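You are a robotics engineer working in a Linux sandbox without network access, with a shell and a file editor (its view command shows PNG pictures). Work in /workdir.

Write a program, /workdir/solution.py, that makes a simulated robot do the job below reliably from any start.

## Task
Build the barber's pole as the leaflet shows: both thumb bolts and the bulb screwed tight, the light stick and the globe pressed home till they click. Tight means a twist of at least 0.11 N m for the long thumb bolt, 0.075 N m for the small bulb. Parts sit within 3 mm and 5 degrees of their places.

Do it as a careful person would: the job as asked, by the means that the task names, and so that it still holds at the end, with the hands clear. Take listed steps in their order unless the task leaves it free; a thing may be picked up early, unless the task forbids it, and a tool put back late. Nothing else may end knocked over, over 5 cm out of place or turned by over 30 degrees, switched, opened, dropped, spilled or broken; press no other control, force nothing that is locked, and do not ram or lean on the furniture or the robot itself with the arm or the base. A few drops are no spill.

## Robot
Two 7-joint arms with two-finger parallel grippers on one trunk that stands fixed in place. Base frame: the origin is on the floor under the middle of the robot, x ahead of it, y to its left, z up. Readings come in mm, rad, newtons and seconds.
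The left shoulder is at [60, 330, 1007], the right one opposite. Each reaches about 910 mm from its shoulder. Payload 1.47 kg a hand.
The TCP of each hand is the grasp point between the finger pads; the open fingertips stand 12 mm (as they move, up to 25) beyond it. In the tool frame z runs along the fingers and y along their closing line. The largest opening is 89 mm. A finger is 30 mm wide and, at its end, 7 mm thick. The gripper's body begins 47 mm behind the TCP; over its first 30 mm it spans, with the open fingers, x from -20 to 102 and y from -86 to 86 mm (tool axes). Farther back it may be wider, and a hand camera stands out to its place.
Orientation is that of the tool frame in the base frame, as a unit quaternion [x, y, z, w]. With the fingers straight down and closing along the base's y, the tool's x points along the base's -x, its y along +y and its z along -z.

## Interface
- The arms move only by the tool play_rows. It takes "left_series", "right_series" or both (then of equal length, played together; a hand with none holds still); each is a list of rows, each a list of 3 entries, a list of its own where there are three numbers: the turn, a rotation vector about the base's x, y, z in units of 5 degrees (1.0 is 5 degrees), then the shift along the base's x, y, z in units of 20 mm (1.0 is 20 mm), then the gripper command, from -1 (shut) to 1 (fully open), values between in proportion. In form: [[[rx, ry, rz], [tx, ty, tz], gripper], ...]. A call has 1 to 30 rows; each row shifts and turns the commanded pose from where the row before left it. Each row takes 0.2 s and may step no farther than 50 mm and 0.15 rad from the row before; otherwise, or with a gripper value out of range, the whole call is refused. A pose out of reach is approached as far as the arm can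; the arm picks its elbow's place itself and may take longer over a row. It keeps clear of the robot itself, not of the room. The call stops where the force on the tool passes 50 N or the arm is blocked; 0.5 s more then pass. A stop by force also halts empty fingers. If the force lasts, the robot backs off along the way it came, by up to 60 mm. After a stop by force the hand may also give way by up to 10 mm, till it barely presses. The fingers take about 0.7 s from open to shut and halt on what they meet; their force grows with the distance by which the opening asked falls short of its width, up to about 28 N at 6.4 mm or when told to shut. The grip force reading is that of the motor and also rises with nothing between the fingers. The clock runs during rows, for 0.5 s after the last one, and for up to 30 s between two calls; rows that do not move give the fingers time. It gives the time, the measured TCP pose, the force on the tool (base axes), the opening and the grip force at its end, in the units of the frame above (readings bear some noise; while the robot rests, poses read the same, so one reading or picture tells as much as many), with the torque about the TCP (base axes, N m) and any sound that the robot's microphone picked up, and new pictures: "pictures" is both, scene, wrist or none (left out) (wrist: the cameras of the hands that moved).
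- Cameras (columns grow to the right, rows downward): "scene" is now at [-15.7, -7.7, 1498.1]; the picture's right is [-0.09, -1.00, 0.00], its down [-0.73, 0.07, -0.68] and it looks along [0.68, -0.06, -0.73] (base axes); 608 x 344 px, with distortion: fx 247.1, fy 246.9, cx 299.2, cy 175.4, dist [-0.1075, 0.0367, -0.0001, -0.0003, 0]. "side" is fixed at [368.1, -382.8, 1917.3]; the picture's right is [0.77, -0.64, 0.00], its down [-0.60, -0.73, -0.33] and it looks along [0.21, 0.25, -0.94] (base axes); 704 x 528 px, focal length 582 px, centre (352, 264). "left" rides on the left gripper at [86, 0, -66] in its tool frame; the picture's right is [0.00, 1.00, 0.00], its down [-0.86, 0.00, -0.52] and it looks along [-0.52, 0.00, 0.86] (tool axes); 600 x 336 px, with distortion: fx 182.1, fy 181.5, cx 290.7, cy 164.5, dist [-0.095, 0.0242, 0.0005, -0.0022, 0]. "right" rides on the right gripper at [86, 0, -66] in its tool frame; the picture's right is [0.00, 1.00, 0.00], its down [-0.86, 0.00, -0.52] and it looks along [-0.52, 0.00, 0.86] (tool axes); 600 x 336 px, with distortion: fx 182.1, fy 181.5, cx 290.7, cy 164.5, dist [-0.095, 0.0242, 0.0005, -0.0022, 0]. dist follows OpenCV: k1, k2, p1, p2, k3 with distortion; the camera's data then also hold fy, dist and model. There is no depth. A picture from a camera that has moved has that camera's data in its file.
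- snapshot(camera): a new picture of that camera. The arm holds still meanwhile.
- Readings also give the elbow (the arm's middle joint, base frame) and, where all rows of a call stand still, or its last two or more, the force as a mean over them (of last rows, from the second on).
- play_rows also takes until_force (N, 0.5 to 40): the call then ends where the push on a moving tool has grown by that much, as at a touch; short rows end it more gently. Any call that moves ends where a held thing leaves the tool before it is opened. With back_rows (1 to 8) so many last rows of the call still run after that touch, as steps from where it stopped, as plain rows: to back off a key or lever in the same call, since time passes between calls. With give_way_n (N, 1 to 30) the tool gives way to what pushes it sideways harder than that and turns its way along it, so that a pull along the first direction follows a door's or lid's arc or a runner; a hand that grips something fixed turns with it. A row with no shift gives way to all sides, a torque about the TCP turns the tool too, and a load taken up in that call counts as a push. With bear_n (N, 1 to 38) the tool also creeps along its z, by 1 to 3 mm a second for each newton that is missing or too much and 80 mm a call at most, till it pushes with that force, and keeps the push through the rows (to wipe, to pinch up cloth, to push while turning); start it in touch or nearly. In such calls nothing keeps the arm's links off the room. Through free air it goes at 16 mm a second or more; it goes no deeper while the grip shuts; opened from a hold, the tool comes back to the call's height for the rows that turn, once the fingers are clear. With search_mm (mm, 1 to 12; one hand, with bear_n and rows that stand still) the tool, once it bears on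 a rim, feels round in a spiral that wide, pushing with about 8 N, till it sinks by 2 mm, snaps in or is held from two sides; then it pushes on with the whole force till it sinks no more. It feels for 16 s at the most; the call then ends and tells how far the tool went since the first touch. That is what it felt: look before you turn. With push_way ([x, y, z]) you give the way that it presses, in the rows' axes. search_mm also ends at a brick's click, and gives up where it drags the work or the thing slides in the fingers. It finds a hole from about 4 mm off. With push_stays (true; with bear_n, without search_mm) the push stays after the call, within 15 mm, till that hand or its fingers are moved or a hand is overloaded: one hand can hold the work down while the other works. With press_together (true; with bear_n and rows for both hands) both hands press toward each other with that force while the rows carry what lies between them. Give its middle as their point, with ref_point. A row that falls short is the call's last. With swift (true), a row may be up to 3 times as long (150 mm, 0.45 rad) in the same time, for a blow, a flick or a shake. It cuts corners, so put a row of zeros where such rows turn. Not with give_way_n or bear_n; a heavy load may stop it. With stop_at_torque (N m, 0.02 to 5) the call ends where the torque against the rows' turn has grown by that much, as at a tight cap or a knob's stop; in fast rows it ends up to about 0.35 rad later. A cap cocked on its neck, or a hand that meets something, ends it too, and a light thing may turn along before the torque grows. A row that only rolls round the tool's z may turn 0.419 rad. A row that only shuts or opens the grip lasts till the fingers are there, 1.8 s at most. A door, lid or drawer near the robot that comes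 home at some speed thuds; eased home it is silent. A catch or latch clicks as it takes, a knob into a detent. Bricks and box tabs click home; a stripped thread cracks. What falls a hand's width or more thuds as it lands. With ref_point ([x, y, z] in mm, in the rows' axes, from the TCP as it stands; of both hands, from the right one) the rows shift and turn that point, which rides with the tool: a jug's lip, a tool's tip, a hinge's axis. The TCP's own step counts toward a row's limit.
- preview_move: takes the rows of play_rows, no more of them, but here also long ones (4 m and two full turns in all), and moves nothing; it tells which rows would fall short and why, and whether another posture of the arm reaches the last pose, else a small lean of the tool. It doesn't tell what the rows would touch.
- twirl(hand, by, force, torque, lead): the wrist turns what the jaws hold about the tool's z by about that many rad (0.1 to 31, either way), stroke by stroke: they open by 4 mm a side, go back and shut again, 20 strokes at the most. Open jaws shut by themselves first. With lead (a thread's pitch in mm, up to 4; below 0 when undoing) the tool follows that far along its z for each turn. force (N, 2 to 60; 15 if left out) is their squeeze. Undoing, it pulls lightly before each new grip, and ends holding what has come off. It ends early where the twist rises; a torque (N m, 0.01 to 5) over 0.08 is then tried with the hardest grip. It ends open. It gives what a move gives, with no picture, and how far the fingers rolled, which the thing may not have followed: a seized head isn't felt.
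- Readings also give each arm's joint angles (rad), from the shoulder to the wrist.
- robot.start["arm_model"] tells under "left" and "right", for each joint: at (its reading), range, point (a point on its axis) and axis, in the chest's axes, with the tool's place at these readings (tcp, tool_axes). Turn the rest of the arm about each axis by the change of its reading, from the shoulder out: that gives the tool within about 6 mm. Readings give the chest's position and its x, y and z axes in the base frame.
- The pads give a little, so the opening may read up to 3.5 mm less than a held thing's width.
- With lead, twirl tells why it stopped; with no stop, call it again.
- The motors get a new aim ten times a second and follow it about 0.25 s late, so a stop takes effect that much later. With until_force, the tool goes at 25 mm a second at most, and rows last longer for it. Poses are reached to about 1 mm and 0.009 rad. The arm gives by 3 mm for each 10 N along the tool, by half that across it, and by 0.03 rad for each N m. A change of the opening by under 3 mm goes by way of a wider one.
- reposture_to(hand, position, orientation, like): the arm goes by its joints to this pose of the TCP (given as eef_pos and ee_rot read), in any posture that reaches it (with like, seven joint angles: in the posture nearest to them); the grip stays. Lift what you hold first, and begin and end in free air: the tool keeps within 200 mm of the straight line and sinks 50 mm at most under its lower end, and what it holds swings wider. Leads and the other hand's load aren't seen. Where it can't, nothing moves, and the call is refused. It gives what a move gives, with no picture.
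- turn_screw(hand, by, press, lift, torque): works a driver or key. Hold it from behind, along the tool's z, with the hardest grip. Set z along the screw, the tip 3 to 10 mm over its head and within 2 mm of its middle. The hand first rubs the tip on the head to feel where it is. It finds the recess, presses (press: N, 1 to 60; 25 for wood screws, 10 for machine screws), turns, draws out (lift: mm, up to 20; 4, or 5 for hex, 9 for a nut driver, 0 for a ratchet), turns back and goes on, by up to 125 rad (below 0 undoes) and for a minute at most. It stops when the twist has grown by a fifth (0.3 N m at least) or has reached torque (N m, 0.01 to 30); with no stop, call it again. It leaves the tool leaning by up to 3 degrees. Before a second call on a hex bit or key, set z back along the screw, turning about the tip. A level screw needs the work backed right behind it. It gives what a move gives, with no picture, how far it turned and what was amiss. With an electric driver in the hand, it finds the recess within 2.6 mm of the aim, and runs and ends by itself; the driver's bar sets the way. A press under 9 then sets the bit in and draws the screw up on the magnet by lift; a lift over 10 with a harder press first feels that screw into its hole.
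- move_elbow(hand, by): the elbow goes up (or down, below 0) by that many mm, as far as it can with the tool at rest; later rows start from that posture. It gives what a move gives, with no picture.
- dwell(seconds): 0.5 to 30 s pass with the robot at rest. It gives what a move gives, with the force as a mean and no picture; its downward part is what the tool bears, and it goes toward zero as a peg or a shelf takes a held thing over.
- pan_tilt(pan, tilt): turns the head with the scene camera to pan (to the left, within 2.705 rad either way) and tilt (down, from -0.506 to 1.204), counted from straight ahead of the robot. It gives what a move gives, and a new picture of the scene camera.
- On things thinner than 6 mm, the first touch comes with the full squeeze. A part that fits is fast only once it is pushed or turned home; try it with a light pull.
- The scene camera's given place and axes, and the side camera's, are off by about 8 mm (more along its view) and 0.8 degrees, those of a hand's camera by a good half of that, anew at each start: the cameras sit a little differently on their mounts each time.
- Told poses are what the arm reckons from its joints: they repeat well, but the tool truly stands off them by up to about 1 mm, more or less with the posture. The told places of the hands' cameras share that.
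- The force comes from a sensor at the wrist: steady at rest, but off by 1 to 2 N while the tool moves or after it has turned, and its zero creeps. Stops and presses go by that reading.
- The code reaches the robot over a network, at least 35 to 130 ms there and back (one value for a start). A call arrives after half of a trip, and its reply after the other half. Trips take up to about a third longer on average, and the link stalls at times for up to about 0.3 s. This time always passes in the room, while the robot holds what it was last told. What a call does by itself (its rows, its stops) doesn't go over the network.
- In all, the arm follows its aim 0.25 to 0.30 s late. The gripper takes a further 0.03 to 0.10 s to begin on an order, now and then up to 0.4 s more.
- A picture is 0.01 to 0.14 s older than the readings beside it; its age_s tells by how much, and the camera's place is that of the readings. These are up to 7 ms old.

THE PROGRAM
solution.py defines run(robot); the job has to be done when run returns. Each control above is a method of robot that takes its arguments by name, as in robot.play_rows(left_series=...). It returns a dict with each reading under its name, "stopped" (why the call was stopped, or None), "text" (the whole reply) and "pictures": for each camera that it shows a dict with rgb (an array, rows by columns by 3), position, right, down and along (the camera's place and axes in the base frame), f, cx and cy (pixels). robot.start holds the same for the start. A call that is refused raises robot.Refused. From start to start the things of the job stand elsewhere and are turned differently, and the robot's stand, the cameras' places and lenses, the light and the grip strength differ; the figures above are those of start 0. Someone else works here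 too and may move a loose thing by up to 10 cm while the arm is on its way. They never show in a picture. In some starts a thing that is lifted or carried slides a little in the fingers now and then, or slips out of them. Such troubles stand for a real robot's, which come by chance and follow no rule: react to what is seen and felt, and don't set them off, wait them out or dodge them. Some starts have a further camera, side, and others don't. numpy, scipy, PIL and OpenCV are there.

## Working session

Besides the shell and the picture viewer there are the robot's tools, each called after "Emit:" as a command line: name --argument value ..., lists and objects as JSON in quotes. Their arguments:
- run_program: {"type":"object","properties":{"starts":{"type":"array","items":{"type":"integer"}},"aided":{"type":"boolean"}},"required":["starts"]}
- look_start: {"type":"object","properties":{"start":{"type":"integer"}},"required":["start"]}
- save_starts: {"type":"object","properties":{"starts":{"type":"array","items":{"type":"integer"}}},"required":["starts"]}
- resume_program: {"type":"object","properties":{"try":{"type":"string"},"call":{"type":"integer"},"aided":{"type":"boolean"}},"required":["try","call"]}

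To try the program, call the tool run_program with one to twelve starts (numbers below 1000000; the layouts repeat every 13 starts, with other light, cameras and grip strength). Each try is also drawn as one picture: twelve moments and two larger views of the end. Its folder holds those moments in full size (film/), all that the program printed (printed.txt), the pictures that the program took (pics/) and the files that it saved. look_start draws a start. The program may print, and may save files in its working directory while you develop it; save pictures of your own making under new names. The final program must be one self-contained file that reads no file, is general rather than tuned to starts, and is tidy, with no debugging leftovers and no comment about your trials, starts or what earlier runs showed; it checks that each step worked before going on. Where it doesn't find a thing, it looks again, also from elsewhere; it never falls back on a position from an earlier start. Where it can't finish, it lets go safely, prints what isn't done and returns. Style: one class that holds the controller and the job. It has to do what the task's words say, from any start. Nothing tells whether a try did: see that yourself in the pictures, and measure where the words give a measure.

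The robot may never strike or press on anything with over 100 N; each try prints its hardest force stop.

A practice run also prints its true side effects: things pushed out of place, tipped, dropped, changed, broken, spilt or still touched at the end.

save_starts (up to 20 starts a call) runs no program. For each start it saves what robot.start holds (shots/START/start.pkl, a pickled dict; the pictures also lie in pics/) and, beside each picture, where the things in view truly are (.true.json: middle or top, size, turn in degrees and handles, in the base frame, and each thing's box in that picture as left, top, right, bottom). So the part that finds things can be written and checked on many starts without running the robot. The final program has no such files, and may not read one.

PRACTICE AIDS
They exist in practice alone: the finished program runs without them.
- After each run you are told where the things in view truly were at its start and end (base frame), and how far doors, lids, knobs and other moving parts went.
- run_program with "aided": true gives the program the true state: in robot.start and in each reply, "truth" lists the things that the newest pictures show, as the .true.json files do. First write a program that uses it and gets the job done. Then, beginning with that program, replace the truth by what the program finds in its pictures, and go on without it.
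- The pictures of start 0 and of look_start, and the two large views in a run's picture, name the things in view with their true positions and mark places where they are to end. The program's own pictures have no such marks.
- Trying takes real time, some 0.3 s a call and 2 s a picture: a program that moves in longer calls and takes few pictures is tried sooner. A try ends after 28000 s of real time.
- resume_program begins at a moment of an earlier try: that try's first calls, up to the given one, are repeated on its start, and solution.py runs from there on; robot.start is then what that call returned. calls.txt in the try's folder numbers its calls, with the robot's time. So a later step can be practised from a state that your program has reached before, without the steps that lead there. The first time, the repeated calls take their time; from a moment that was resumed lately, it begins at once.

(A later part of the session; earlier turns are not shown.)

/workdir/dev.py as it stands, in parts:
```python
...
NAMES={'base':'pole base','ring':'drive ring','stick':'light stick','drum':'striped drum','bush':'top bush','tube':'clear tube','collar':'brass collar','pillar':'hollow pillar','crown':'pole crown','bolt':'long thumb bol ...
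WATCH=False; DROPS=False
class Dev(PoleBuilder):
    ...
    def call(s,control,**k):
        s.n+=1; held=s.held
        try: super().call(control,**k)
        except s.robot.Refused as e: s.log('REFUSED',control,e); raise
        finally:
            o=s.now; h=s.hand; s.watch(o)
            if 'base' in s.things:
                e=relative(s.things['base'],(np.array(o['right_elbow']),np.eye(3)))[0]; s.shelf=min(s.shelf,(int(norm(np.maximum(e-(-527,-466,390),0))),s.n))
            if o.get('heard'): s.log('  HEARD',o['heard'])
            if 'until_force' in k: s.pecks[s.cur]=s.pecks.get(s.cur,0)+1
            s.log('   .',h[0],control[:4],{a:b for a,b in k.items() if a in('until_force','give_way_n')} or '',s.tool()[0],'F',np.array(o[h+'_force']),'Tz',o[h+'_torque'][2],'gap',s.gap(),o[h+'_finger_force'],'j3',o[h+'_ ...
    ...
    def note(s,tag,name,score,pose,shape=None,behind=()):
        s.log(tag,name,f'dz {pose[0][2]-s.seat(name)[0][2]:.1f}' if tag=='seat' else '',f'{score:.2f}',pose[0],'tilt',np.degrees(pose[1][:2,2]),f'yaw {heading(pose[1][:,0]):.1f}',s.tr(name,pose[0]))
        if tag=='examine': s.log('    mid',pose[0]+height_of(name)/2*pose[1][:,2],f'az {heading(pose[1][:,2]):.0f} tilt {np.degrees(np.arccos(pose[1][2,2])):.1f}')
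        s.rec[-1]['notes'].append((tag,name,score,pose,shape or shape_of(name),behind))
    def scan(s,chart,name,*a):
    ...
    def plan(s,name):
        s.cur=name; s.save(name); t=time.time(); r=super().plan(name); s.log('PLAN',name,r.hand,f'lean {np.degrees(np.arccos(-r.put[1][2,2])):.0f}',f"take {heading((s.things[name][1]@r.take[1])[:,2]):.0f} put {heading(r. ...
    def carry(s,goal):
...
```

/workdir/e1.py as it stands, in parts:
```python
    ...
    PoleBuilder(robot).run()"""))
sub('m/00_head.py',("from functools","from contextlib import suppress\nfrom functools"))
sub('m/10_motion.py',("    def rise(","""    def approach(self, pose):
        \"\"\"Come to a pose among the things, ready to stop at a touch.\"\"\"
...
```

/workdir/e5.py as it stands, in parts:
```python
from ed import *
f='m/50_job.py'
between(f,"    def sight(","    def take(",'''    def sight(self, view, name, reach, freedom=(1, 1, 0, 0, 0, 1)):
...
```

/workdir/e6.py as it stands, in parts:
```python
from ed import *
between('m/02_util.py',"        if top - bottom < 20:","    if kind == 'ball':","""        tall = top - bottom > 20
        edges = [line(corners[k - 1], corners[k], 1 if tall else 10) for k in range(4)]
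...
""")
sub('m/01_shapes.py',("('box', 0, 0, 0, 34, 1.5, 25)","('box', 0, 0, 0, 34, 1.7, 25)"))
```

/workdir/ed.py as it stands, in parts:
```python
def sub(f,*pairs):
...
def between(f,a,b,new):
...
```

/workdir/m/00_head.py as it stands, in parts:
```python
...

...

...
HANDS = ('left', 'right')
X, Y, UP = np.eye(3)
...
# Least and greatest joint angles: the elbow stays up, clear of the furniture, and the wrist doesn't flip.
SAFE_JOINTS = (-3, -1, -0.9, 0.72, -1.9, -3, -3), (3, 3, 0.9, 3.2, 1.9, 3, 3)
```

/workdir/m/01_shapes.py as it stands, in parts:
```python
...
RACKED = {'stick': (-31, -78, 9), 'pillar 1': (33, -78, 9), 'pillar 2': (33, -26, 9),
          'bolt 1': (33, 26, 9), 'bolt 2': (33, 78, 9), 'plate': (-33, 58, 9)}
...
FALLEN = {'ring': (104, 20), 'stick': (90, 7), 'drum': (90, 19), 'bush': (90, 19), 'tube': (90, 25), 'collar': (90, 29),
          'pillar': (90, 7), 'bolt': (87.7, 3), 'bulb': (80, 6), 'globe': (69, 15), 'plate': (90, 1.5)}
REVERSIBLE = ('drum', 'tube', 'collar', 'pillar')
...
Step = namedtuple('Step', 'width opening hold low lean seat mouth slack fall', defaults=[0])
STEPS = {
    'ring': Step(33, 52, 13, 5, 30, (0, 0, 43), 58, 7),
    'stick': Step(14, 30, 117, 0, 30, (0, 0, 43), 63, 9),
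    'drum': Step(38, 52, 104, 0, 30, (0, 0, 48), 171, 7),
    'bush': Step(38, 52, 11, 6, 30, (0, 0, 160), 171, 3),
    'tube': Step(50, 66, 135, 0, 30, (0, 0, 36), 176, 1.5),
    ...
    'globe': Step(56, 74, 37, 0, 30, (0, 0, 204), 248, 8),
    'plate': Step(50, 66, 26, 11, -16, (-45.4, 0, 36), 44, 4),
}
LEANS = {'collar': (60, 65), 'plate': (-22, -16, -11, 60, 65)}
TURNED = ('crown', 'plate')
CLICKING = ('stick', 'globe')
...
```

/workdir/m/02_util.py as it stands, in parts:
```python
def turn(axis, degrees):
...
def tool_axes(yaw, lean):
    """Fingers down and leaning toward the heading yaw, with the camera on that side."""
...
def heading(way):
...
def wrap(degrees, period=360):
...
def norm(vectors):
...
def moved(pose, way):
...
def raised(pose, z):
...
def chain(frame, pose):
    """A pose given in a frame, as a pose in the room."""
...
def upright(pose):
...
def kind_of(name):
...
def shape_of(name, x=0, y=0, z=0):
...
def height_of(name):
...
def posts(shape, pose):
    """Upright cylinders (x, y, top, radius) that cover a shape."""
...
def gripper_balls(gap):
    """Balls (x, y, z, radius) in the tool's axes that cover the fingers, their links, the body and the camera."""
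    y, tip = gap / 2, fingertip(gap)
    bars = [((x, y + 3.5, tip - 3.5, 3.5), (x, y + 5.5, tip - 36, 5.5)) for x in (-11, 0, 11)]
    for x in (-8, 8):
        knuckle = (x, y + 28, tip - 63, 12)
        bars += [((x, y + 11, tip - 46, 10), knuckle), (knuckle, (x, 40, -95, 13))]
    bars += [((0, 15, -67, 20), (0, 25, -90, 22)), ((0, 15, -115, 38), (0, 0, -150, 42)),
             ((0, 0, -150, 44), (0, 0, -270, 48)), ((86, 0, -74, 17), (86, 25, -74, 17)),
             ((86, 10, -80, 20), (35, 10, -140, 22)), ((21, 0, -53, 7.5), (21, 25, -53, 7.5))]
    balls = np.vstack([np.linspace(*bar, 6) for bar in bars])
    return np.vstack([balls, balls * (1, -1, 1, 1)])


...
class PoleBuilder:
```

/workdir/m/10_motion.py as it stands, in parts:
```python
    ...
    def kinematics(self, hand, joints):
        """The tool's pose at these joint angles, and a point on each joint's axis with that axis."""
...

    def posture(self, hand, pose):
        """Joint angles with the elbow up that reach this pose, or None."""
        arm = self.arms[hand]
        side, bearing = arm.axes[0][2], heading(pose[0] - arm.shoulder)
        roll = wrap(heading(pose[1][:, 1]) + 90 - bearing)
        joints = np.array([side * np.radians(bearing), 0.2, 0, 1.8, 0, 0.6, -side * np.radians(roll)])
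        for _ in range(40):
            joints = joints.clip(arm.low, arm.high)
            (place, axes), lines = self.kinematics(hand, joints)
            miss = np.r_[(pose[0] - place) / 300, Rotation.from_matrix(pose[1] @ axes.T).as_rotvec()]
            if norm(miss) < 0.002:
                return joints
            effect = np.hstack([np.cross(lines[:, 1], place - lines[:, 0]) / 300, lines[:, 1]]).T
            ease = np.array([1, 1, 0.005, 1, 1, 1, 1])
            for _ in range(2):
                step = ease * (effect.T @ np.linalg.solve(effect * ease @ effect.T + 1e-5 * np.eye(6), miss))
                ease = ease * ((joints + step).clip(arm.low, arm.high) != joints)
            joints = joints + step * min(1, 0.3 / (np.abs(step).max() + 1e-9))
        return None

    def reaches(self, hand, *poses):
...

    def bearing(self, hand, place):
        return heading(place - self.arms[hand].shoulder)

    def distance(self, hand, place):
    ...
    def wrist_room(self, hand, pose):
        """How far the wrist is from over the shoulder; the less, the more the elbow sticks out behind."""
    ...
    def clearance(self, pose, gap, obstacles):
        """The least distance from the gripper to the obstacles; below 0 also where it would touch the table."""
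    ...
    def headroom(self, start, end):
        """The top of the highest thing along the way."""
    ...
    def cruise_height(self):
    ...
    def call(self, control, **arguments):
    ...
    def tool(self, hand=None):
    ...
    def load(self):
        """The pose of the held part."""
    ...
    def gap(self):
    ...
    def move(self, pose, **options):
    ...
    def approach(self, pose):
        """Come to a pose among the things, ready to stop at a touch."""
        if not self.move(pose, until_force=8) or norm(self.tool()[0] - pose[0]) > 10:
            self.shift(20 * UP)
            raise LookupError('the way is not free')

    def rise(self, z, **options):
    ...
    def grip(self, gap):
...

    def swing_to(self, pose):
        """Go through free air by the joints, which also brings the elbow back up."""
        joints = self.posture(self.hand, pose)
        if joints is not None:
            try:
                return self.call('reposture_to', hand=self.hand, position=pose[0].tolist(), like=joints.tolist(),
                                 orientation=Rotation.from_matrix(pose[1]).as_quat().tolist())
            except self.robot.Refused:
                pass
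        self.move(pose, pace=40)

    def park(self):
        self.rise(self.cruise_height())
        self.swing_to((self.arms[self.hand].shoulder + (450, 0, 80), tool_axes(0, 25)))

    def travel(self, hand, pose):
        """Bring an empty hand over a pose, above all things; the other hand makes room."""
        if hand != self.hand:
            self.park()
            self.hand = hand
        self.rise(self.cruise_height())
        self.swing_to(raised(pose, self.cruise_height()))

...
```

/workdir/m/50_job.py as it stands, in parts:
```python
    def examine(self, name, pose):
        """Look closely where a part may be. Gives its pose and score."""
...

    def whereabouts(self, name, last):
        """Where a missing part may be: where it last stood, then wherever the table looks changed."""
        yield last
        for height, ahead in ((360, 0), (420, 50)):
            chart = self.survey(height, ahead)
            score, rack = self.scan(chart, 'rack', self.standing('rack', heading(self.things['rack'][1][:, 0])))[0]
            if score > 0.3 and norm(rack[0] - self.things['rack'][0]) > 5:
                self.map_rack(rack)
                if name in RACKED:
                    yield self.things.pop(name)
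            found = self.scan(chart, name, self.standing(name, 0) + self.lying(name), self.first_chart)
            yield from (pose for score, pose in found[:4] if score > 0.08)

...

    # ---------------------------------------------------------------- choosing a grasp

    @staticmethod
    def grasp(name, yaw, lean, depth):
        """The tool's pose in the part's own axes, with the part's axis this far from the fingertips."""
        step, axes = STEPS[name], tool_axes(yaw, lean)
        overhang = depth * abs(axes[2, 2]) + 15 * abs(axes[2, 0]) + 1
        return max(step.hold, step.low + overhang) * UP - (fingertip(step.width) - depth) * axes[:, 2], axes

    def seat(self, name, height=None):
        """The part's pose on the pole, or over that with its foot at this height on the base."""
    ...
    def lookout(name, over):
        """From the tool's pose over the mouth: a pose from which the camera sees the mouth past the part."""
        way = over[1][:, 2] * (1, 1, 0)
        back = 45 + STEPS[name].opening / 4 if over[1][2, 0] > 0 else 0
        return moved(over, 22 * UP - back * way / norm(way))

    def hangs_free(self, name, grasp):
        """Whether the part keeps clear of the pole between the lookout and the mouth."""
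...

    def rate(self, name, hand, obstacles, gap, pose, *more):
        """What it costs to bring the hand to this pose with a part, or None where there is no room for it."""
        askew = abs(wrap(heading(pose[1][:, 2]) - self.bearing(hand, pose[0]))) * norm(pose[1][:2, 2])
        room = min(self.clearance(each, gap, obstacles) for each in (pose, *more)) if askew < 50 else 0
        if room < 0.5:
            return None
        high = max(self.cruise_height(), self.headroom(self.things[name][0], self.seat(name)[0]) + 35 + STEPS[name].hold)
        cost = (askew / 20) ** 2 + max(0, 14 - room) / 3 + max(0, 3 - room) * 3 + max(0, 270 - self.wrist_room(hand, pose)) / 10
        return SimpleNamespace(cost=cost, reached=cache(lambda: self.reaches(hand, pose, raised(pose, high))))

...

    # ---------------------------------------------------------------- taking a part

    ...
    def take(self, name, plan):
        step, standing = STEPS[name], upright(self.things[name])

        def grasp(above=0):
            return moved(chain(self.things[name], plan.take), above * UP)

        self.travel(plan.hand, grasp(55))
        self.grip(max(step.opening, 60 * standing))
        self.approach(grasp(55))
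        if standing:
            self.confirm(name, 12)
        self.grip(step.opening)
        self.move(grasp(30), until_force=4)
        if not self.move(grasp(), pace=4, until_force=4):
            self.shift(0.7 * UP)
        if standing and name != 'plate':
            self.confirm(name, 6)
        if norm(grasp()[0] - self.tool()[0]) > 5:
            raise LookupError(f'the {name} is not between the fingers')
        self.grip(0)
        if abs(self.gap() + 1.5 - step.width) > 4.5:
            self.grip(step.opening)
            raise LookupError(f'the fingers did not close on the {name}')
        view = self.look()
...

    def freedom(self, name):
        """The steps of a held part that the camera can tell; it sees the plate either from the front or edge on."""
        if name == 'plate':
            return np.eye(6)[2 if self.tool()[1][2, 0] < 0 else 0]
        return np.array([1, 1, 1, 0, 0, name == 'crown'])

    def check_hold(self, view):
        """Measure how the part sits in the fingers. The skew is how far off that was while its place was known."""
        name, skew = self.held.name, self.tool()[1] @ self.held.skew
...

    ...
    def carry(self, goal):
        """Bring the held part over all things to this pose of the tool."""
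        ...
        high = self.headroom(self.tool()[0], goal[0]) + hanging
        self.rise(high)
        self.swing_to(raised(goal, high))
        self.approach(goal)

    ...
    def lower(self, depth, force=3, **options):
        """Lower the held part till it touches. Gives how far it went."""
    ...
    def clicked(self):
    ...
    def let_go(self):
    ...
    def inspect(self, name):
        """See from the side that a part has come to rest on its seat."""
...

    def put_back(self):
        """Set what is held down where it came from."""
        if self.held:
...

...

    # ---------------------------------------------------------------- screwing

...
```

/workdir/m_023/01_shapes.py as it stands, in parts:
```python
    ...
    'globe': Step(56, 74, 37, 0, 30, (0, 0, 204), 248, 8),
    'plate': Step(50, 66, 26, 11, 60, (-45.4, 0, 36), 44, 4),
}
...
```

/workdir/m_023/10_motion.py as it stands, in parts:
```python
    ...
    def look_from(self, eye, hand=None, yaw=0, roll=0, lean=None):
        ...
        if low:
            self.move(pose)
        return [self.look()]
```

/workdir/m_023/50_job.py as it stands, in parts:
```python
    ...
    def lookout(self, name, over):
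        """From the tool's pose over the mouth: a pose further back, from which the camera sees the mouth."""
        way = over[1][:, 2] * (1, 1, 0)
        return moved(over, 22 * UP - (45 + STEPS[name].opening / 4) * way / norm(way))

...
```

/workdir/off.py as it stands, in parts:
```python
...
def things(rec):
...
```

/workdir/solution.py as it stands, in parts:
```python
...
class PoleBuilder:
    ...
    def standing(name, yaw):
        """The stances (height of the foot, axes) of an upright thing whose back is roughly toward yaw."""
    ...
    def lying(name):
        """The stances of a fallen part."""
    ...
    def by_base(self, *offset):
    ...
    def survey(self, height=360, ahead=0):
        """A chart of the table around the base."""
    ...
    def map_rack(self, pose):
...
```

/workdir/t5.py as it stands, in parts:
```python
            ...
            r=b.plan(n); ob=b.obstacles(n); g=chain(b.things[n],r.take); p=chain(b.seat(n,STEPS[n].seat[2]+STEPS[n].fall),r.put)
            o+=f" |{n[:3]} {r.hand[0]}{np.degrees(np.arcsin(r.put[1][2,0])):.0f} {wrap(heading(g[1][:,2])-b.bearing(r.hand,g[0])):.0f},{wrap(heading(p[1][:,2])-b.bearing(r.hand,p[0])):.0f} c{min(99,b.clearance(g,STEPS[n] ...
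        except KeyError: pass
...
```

View /workdir/v/a.png

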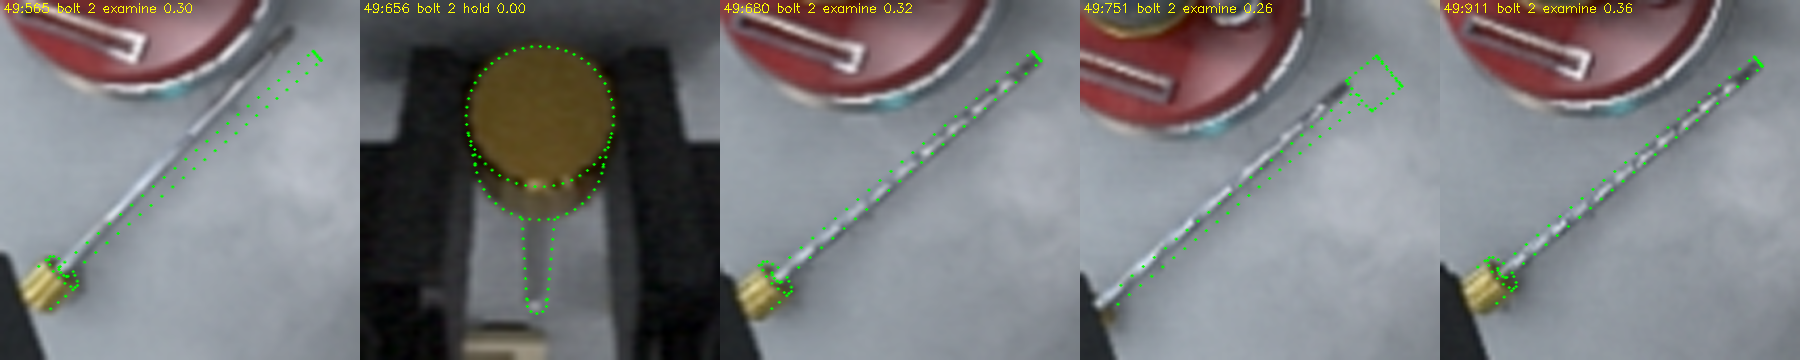

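```bash
cd /workdir; cat > e7.py <<'EOF'
from ed import *
f='m/50_job.py'
sub('m/00_head.py',("(-3, -1, -0.9, 0.72, -1.9, -3, -3), (3, 3, 0.9, 3.2, 1.9, 3, 3)","(-3, -1, -0.3, 0.72, -1.9, -3, -3), (3, 3, 0.3, 3.2, 1.9, 3, 3)"))
s=open('m/01_shapes.py').read().replace('-45.4','-45').replace("Step(50, 66, 26, 11, -16,","Step(50, 66, 26, 11, 60,")
s=s.replace("LEANS = {'collar': (60, 65), 'plate': (-22, -16, -11, 60, 65)}\n","").replace("TURNED = ","FROM_THE_SIDE = ('collar', 'plate')\nTURNED = ")
open('m/01_shapes.py','w').write(s)
sub('m/02_util.py',("((21, 0, -53, 7.5), (21, 25, -53, 7.5))]","((21, 0, -53, 7.5), (21, 25, -53, 7.5)),\n             ((-42, 0, -94, 15), (-42, 30, -94, 15)), ((-33, 15, -105, 22), (-33, 15, -150, 22))]"))
between('m/10_motion.py',"    def swing_to(","    def park(",'''    def swing_to(self, pose):
        """Go through free air by the joints, which also brings the elbow back up; else by rows that turn alike."""
        joints = self.posture(self.hand, pose)
        if joints is not None:
            try:
                return self.call('reposture_to', hand=self.hand, position=pose[0].tolist(), like=joints.tolist(),
                                 orientation=Rotation.from_matrix(pose[1]).as_quat().tolist())
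            except self.robot.Refused:
                start = np.r_[self.tool()[0], self.now[f'{self.hand}_joint angles']]
                for stage in np.linspace(start, np.r_[pose[0], joints], 4)[1:-1]:
                    self.move((stage[:3], self.kinematics(self.hand, stage[3:])[0][1]), pace=40)
        self.move(pose, pace=40)

''')
sub('m/10_motion.py',("    def bearing(",'''    def aloft(self, pose, z):
        """A pose raised to height z, and leaned outward as far as it takes to be reached there."""
        place, axes = raised(pose, z)
        hinge = turn(UP, self.bearing(self.hand, place)) @ Y
        poses = [(place, turn(hinge, -lean) @ axes) for lean in range(0, 90, 10)]
        return next((pose for pose in poses if self.reaches(self.hand, pose)), poses[0])

    def bearing('''),
("self.swing_to(raised(pose, self.cruise_height()))","self.swing_to(self.aloft(pose, self.cruise_height()))"),
("            self.move(pose, until_force=8)\n        return","            self.move(pose)\n        return"),
("self.move(pose, until_force=8)","self.move(pose, until_force=10)"))
between(f,"    def whereabouts(","    # ---------------------------------------------------------------- choosing",'''    def whereabouts(self, name, height, ahead):
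        """Where a missing part may be: wherever the table looks changed."""
        chart = self.survey(height, ahead)
        score, rack = self.scan(chart, 'rack', self.standing('rack', heading(self.things['rack'][1][:, 0])))[0]
        if score > 0.3 and norm(rack[0] - self.things['rack'][0]) > 5:
            self.map_rack(rack)
            if name in RACKED:
                yield self.things.pop(name)
        found = self.scan(chart, name, self.standing(name, 0) + self.lying(name), self.first_chart)
        yield from (pose for score, pose in found[:4] if score > 0.08)

    def relocate(self, name, last):
        """Find a part that was moved or has fallen; last is where it may still be, if anywhere."""
        self.things.pop(name, None)
        best = self.examine(name, last) if last else (None, 0)
        for height, ahead in ((360, 0), (420, 50), (340, -40)):
            guesses = self.whereabouts(name, height, ahead)
            while best[1] < 0.38 and (guess := next(guesses, None)):
                best = max(best, self.examine(name, guess), key=lambda found: found[1])
            if best[1] > 0.26:
                self.things[name] = best[0]
                return
        raise RuntimeError(f'the {name} is not to be seen')

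''')
between(f,"    def rate(","    # ---------------------------------------------------------------- taking a part",'''    def rate(self, name, hand, obstacles, gap, part, grasp, *more):
        """What it costs to bring the hand to a part in this pose, or None where there is no room for it."""
        pose = chain(part, grasp)
        askew = abs(wrap(heading(pose[1][:, 2]) - self.bearing(hand, pose[0]))) * norm(pose[1][:2, 2])
        room = min(self.clearance(each, gap, obstacles) for each in (pose, *more)) if askew < 50 else 0
        if room < 0.5:
            return None
        high = max(self.cruise_height(), self.headroom(self.things[name][0], self.seat(name)[0]) + 35 + STEPS[name].hold)
        lifted = raised(pose, high) if upright(part) else moved(pose, 90 * UP)
        cost = (askew / 20) ** 2 + np.interp(room, (0, 3, 14), (13, 4, 0)) + max(0, 270 - self.wrist_room(hand, pose)) / 10
        return SimpleNamespace(cost=cost, reached=cache(lambda: self.reaches(hand, pose, lifted)))

    def options(self, name, part, hand, lean, spot, obstacles):
        """All ways to take the part from this pose, with this hand and lean, to a spot on the table or to its seat."""
        step = STEPS[name]
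        yaws = [180 * (lean < 0)] if name == 'plate' else range(0, 360, 10)
        resting = yaws if upright(part) else [180 * (lean < 0)]
        for depth in [17] if upright(part) else [17, 13, 10, 7, 5, 3, 0]:
            grasps = {yaw: self.grasp(name, yaw, lean, depth) for yaw in yaws}
            takes = {yaw: self.rate(name, hand, obstacles, step.opening, part, grasps[yaw]) for yaw in resting}
            if any(takes.values()):
                break
        else:
            return []
        if spot:
            puts = {yaw: self.rate(name, hand, obstacles, step.width + 4, spot, grasps[yaw]) for yaw in resting}
        else:
            spot, mouth = self.seat(name, step.seat[2] + step.fall), self.seat(name, step.mouth)
            puts = {yaw: self.rate(name, hand, obstacles, step.width + 4, spot, grasp, self.lookout(name, chain(mouth, grasp)))
                    for yaw, grasp in grasps.items() if self.hangs_free(name, grasp)}
        far = max(self.distance(hand, part[0]), self.distance(hand, spot[0]))
        cost = abs(lean - step.lean) / 8 + (far + self.distance(hand, part[0])) / 200 + 30 / (depth + 2)
        return [SimpleNamespace(cost=cost + takes[take].cost + puts[put].cost, hand=hand, part=part, spot=None,
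                                take=grasps[take], put=grasps[put], ends=(takes[take], puts[put]))
                for take, put in product(takes, puts)
                if takes[take] and puts[put] and (name != 'crown' or (take - put) % 180 == 0)]

    def best_way(self, name, part, spot=None):
        """The best way to bring a part from this pose to a spot on the table or to its seat, if there is one."""
        parts, obstacles = [part], self.obstacles(but=name)
        if upright(part):
            leans = range(-20, 70, 5) if spot else (60, 65) if name in FROM_THE_SIDE else range(10, 70, 5)
        else:
            leans = [*range(-90, -40, 5), *range(45, 95, 5)] if spot else range(60 if name in FROM_THE_SIDE else 30, 95, 5)
            if kind_of(name) in REVERSIBLE:
                parts.append(chain(part, (height_of(name) * UP, turn(X, 180))))
        hands = [hand for hand in HANDS if self.mount[hand].any()]
        options = [option for choice in product(parts, hands, leans) for option in self.options(name, *choice, spot, obstacles)]
        options.sort(key=lambda option: option.cost)
        return next((option for option in options if all(end.reached() for end in option.ends)), None)

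    def free_spots(self, name):
        """Poses on the open table for a part that stands or lies as it does now, the most open first."""
        tilt, height = (0, 0) if upright(self.things[name]) else FALLEN[kind_of(name)]
        axes, others = self.things['base'][1] @ turn(Y, tilt), self.obstacles(but=name)

        def room(spot):
            own = np.array(posts(shape_of(name), spot))[:, None]
            return (norm(own[..., :2] - others[:, :2]) - own[..., 3] - others[:, 3]).min()

        spots = [(self.by_base(x, y, height), axes) for x in (-140, -70, 0) for y in range(-280, 281, 70)]
        return sorted((spot for spot in spots if room(spot) > 25), key=room, reverse=True)

    def plan(self, name):
        """The best way to fit a part; where there is none, to set it down where it can be taken better."""
        plan, least = self.best_way(name, self.things[name]), np.inf
        for spot in [] if plan else self.free_spots(name)[:12]:
            onward = self.best_way(name, spot)
            there = onward and self.best_way(name, self.things[name], spot)
            if there and there.cost + onward.cost < least:
                plan, plan.spot, least = there, spot, there.cost + onward.cost
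        if not plan:
            raise RuntimeError(f'there is no way to take the {name}')
        self.things[name] = plan.part
        return plan

''')
between(f,"    def freedom(","    def check_hold(",'''    @staticmethod
    def freedom(name):
        """The steps of a held part that the camera can tell; it sees the plate only edge on."""
        return np.array([1, name != 'plate', name != 'plate', 0, 0, name == 'crown'])

''')
sub(f,("if standing and name != 'plate':","if standing:"),
("""            self.grip(step.opening)
            raise LookupError(f'the fingers did""","""            if self.gap() < 3:
                del self.things[name]
            self.grip(step.opening)
            raise LookupError(f'the fingers did"""),
("""        self.rise(high)
        self.swing_to(raised(goal, high))""","""        self.move(self.aloft(self.tool(), high))
        self.swing_to(self.aloft(goal, high))"""))
between(f,"    def put_back(","    # ---------------------------------------------------------------- screwing",'''    def set_down(self, pose=None):
        """Set what is held down with the tool in this pose, or else where it came from."""
        if self.held:
            with suppress(LookupError):
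                self.carry(moved(pose or self.held.taken_at, 90 * UP))
                self.lower(90)
                self.things[self.held.name] = self.load()
                self.let_go()

    def fit(self, name):
        """Take one part to its place on the pole, also where it gets moved or dropped on the way."""
        for _ in range(8):
            plan, self.sounds = self.plan(name), ''
            try:
                self.take(name, plan)
                if plan.spot:
                    self.set_down(chain(plan.spot, plan.put))
                else:
                    self.put(name, plan)
            except LookupError as trouble:
                print(trouble)
                self.set_down()
            if self.held:
                break
            last = self.things.get(name)
            if norm((self.tool()[0] - self.seat(name)[0])[:2]) < 35:
                last, seated = self.inspect(name)
                if seated and (name not in CLICKING or self.clicked()):
                    self.things.pop(name, None)
                    self.fitted[name] = STEPS[name].seat
                    return
            self.relocate(name, last)
        raise RuntimeError(f'the {name} could not be fitted')

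''')
sub('dev.py',("np.arccos(pose[1][2,2])","np.arccos(min(1,pose[1][2,2]))"),("        s.n+=1; held=s.held\n","        s.n+=1; held=s.held\n        if s.n>LIMIT: raise SystemError('limit')\n"),("WATCH=False;","LIMIT=1300; WATCH=False;"),
(" clutter {len(s.clutter)}\")",'",r.spot and r.spot[0])'))
sub('t5.py',("            o+=f\" |{n[:3]}","            if r.spot: print('via',r.spot[0],b.wrist_room(r.hand,g),b.wrist_room(r.hand,chain(r.spot,b.best_way(n,r.spot).take)))\n            o+=f\" |{n[:3]} w{b.wrist_room(r.hand,g):.0f},{b.wrist_room(r.hand,b.lookout(n,p)):.0f}"))
EOF
python3 e7.py; cat m/*.py dev.py > solution.py; python3 t5.py 2>&1 | cut -c1-200
```

```text
via [560. -90. 740.] 417.57961225210215 354.90957420966674
13 |col w283,465 l60 -4,3 c50,3 |pla w418,446 r35 8,-22 c9,-26 44s
via [ 560. -110.  740.] 475.5378649997225 341.70139868851425
14 |col w277,438 l60 -4,0 c73,3 |pla w476,474 r35 -19,-26 c9,-26 37s
15 |col w505,424 r60 -3,2 c90,3 |plate NONE 35s
16 |col w476,415 l60 45,-3 c39,3 |plate NONE 34s
17 |col w488,192 r60 -1,-1 c80,3 |plate NONE 19s
18 |col w433,415 l60 44,-3 c29,3 |plate NONE 39s
via [560. -90. 740.] 345.1361648104451 354.90957420966674
19 |col w420,465 l60 1,3 c99,3 |pla w345,430 r40 -2,-22 c9,-16 36s
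via [ 560. -110.  740.] 430.74182067897544 341.70139868851425
20 |col w350,438 l60 2,0 c99,3 |pla w431,474 r35 -5,-26 c9,-26 40s
21 |col w334,465 l60 1,3 c28,3 |pla w650,513 l60 45,35 c9,7 32s
22 |col w490,415 l60 41,-3 c29,3 |plate NONE 29s
23 |col w309,415 l60 -0,-3 c79,3 |plate NONE 27s
24 |col w583,424 r60 -4,2 c41,3 |plate NONE 32s
25 |col w317,438 l60 -3,0 c82,3 |pla w614,473 l60 17,32 c9,7 31s
```

```bash
cd /workdir; cat > t14.py <<'EOF'
from off import *
S=pickle.load(open('shots/5/start.pkl','rb')); b=PoleBuilder(SimpleNamespace(start=S))
b.arms['right'].low[4]=-2.9; b.arms['right'].high[4]=2.9
for x,y,yaw in ((650,-90,0),(590,-90,0),(650,10,0),(580,-312,0),(625,-232,0),(502,-418,-45),(460,-375,-45)):
  for z in (790,950,1089):
    j=b.posture('right',(np.array([x,y,z]),tool_axes(yaw,60)))
    print(x,y,z,j,None if j is None else b.kinematics('right',j)[1][3,0].round().ravel())
EOF
python3 t14.py; for s in 28 34; do n=$(grep -m1 "PLAN plate" runs/021_start$s/log.txt | tr -d '[' | cut -d' ' -f1); awk -v a=$n '{n=substr($1,2)+0} n>a&&n<a+22&&/j3/' runs/021_start$s/log.txt | sed -E 's/^\[([0-9]+).*j3 ([-0-9.]{1,5}).*/\2/' | tr '\n' ' '; echo; done
```

```text
650 -90 790 [ 0.47  0.6  -0.01  1.97 -2.35  0.57  2.68] [ 246. -235. 1219.]
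650 -90 950 [ 0.43  0.26 -0.01  2.02 -1.94  0.39  2.19] [ 175. -278. 1276.]
650 -90 1089 [ 0.41  0.06 -0.    1.99 -1.33  0.36  1.53] [ 123. -302. 1297.]
590 -90 790 [ 0.55  0.48 -0.01  2.18 -2.34  0.66  2.75] [ 216. -235. 1242.]
590 -90 950 [ 0.49  0.1  -0.    2.22 -1.95  0.45  2.24] [ 133. -291. 1293.]
590 -90 1089 [ 0.48 -0.12 -0.    2.17 -1.36  0.42  1.59] [  76. -322. 1304.]
650 10 790 [ 0.63  0.72 -0.01  1.77 -2.05  0.6   2.48] [ 248. -193. 1192.]
650 10 950 [ 0.61  0.4  -0.01  1.85 -1.68  0.51  2.03] [ 193. -237. 1256.]
650 10 1089 [ 0.62  0.22 -0.    1.78 -1.25  0.55  1.54] [ 154. -264. 1281.]
580 -312 790 [ 0.07  0.7  -0.    2.55  0.06 -1.16  0.01] [ 289. -315. 1197.]
580 -312 950 [ 0.08  0.06  0.    2.7   0.11 -0.67 -0.05] [ 129. -324. 1296.]
580 -312 1089 [-0.12 -0.33  0.02  2.54 -0.67 -0.15  0.62] [  16. -324. 1301.]
625 -232 790 [ 0.22  0.45 -0.01  2.22 -2.81  0.59  2.97] [ 230. -292. 1249.]
625 -232 950 [ 0.16  0.09 -0.    2.19 -2.51  0.22  2.6 ] [ 137. -318. 1294.]
625 -232 1089 [ 0.06 -0.14  0.    2.23 -1.4   0.06  1.43] [  71. -329. 1304.]
502 -418 790 [ 0.07  0.25 -0.    2.58 -2.11  0.86  2.83] [ 182. -321. 1278.]
502 -418 950 [ 0.01 -0.28  0.    2.65 -1.7   0.68  2.21] [  29. -330. 1303.]
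502 -418 1089 [ 0.03 -0.54  0.    2.53 -1.24  0.73  1.63] [ -45. -333. 1285.]
460 -375 790 [ 0.25  0.17  0.    2.7  -1.95  0.93  2.86] [ 159. -305. 1286.]
460 -375 950 [ 0.2  -0.43  0.    2.77 -1.53  0.81  2.17] [ -13. -345. 1295.]
460 -375 1089 [ 0.24 -0.68  0.    2.62 -1.17  0.93  1.66] [ -80. -364. 1268.]
-0.00 0.161 0.161 0.264 0.267 0.276 0.276 0.276 0.199 0.485 0.412 0.38 0.38 0.377 0.375 0.372 0.37 
0.003 0.038 0.038 0.155 0.122 0.136 0.136 0.133 0.056 0.281 0.281 0.253 0.253 0.255 0.257 0.26 0.26 
```

```bash
cd /workdir; cat > e8.py <<'EOF'
from ed import *
f='m/10_motion.py'
sub(f,('''    def posture(self, hand, pose):
        """Joint angles with the elbow up that reach this pose, or None."""
''','''    def posture(self, hand, pose, bend=0.6):
        """Joint angles that reach this pose, or None; with the wrist bent to the side of bend if it can be."""
        joints = self.solve(hand, pose, bend)
        return self.solve(hand, pose, -bend) if joints is None else joints

    def solve(self, hand, pose, bend):
        """Work toward a pose from a posture with the elbow up and the wrist bent by this much."""
'''),("1.8, 0, 0.6, -side","1.8, 0, bend, -side"),
("def swing_to(self, pose):","def swing_to(self, pose, bend=0.6):"),("joints = self.posture(self.hand, pose)","joints = self.posture(self.hand, pose, bend)"),
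("    def park(",'''    def hover(self, pose, z):
        """Come to height z over a pose, with the wrist bent as that pose needs it."""
        below = self.posture(self.hand, pose)
        self.swing_to(self.aloft(pose, z), -0.6 if below is not None and below[5] < 0 else 0.6)

    def park('''),
("self.swing_to(self.aloft(pose, self.cruise_height()))","self.hover(pose, self.cruise_height())"))
sub('m/50_job.py',("self.swing_to(self.aloft(goal, high))","self.hover(goal, high)"))
sub('t14.py',("b.arms['right'].low[4]=-2.9; b.arms['right'].high[4]=2.9\n",""),("tool_axes(yaw,60)))","tool_axes(yaw,60)),-0.6)"),("(790,950,1089)","(790,1089)"))
EOF
python3 e8.py; python3 t14.py; cat m/*.py dev.py > solution.py; P=collar,plate python3 t5.py 2>&1 | cut -c1-200
```

```text
650 -90 790 [ 0.65  0.86 -0.    2.    0.78 -0.83 -0.22] [ 265. -175. 1158.]
650 -90 1089 [ 0.56  0.34  0.16  1.6   1.9  -0.68 -1.63] [ 178. -245. 1266.]
590 -90 790 [ 0.73  0.79 -0.    2.2   0.8  -0.94 -0.12] [ 243. -166. 1175.]
590 -90 1089 [ 0.79  0.17  0.    1.85  1.86 -0.7  -1.47] [ 132. -257. 1286.]
650 10 790 [ 0.84  1.01 -0.    1.61  1.19 -0.76 -0.56] [ 245. -125. 1117.]
650 10 1089 [ 0.62  0.22 -0.    1.78 -1.25  0.55  1.54] [ 154. -264. 1281.]
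580 -312 790 [ 0.06  0.7   0.    2.55  0.06 -1.16  0.01] [ 289. -315. 1197.]
580 -312 1089 [-0.12 -0.33  0.05  2.56 -0.5  -0.15  0.47] [  15. -322. 1301.]
625 -232 790 [ 0.31  0.74  0.    2.36  0.31 -1.01 -0.01] [ 286. -259. 1187.]
625 -232 1089 [ 0.46 -0.    0.    2.04  1.81 -0.4  -1.59] [ 107. -307. 1300.]
502 -418 790 [ 0.31  0.7   0.    2.54  1.05 -1.1   0.1 ] [ 278. -259. 1197.]
502 -418 1089 [ 0.35 -0.1   0.    2.22  1.86 -0.96 -1.23] [  80. -322. 1304.]
460 -375 790 [ 0.52  0.69  0.    2.62  1.22 -1.1   0.18] [ 257. -217. 1200.]
460 -375 1089 [ 0.64 -0.17 -0.11  2.31  1.9  -1.11 -1.15] [  64. -334. 1305.]
main:899: RuntimeWarning: invalid value encountered in divide
13 |col w283,465 l60 -4,3 c50,3 |pla w339,380 r60 8,-22 c9,7 0s
14 |col w277,438 l60 -4,0 c73,3 |pla w404,414 r60 -20,-26 c9,7 0s
15 |col w274,415 l60 18,-3 c99,3 |pla w384,450 r60 -17,-30 c9,7 0s
16 |col w379,415 l60 5,-3 c57,3 |pla w389,450 r60 -12,-30 c9,7 0s
via [ 487.5  -304.51  740.  ] 268.58041133789857 323.6609242243213
17 |col w488,236 r60 -1,-21 c80,3 |pla w269,nan r0 31,12 c8,-40 2s
18 |col w335,415 l60 4,-3 c50,3 |pla w370,450 r60 0,-30 c9,7 0s
19 |col w420,465 l60 1,3 c99,3 |pla w284,380 r60 -2,-22 c9,7 0s
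20 |col w350,438 l60 2,0 c99,3 |pla w351,414 r60 -5,-26 c9,7 0s
21 |col w334,465 l60 1,3 c28,3 |pla w341,380 r60 -10,-22 c9,7 0s
22 |col w431,415 l60 21,-3 c21,3 |pla w404,450 r60 -13,-30 c9,7 0s
23 |col w309,415 l60 -0,-3 c79,3 |pla w590,435 l60 7,28 c9,7 0s
24 |col w271,415 l60 -21,-3 c82,3 |pla w525,435 l60 24,28 c9,7 0s
25 |col w317,438 l60 -3,0 c82,3 |pla w456,414 r60 -34,-26 c9,7 0s
```

```bash
cd /workdir; cat > e9.py <<'EOF'
from ed import *
f='m/10_motion.py'
sub(f,("""        below = self.posture(self.hand, pose)
        self.swing_to(self.aloft(pose, z), -0.6 if below is not None and below[5] < 0 else 0.6)
""","""        below = self.solve(self.hand, pose, -0.6)
        bent_back = below is not None and below[5] < 0 and abs(below[4]) < 1.3
        self.swing_to(self.aloft(pose, z), -0.6 if bent_back else 0.6)
"""))
sub('m/00_head.py',("-1.9,","-2.2,"),("1.9,","2.2,"))
sub('m/50_job.py',("""        back = 45 + STEPS[name].opening / 4 if over[1][2, 0] > 0 else 0
        return moved(over, 22 * UP - back * way / norm(way))""","""        return moved(over, 22 * UP - (45 + STEPS[name].opening / 4) * way / norm(way))"""),
("a pose from which the camera sees the mouth past the part","a pose further back, from which the camera sees the mouth"))
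EOF
python3 e9.py; cat m/*.py dev.py > solution.py; python3 -c "import solution"
```

```text
(no output)
```

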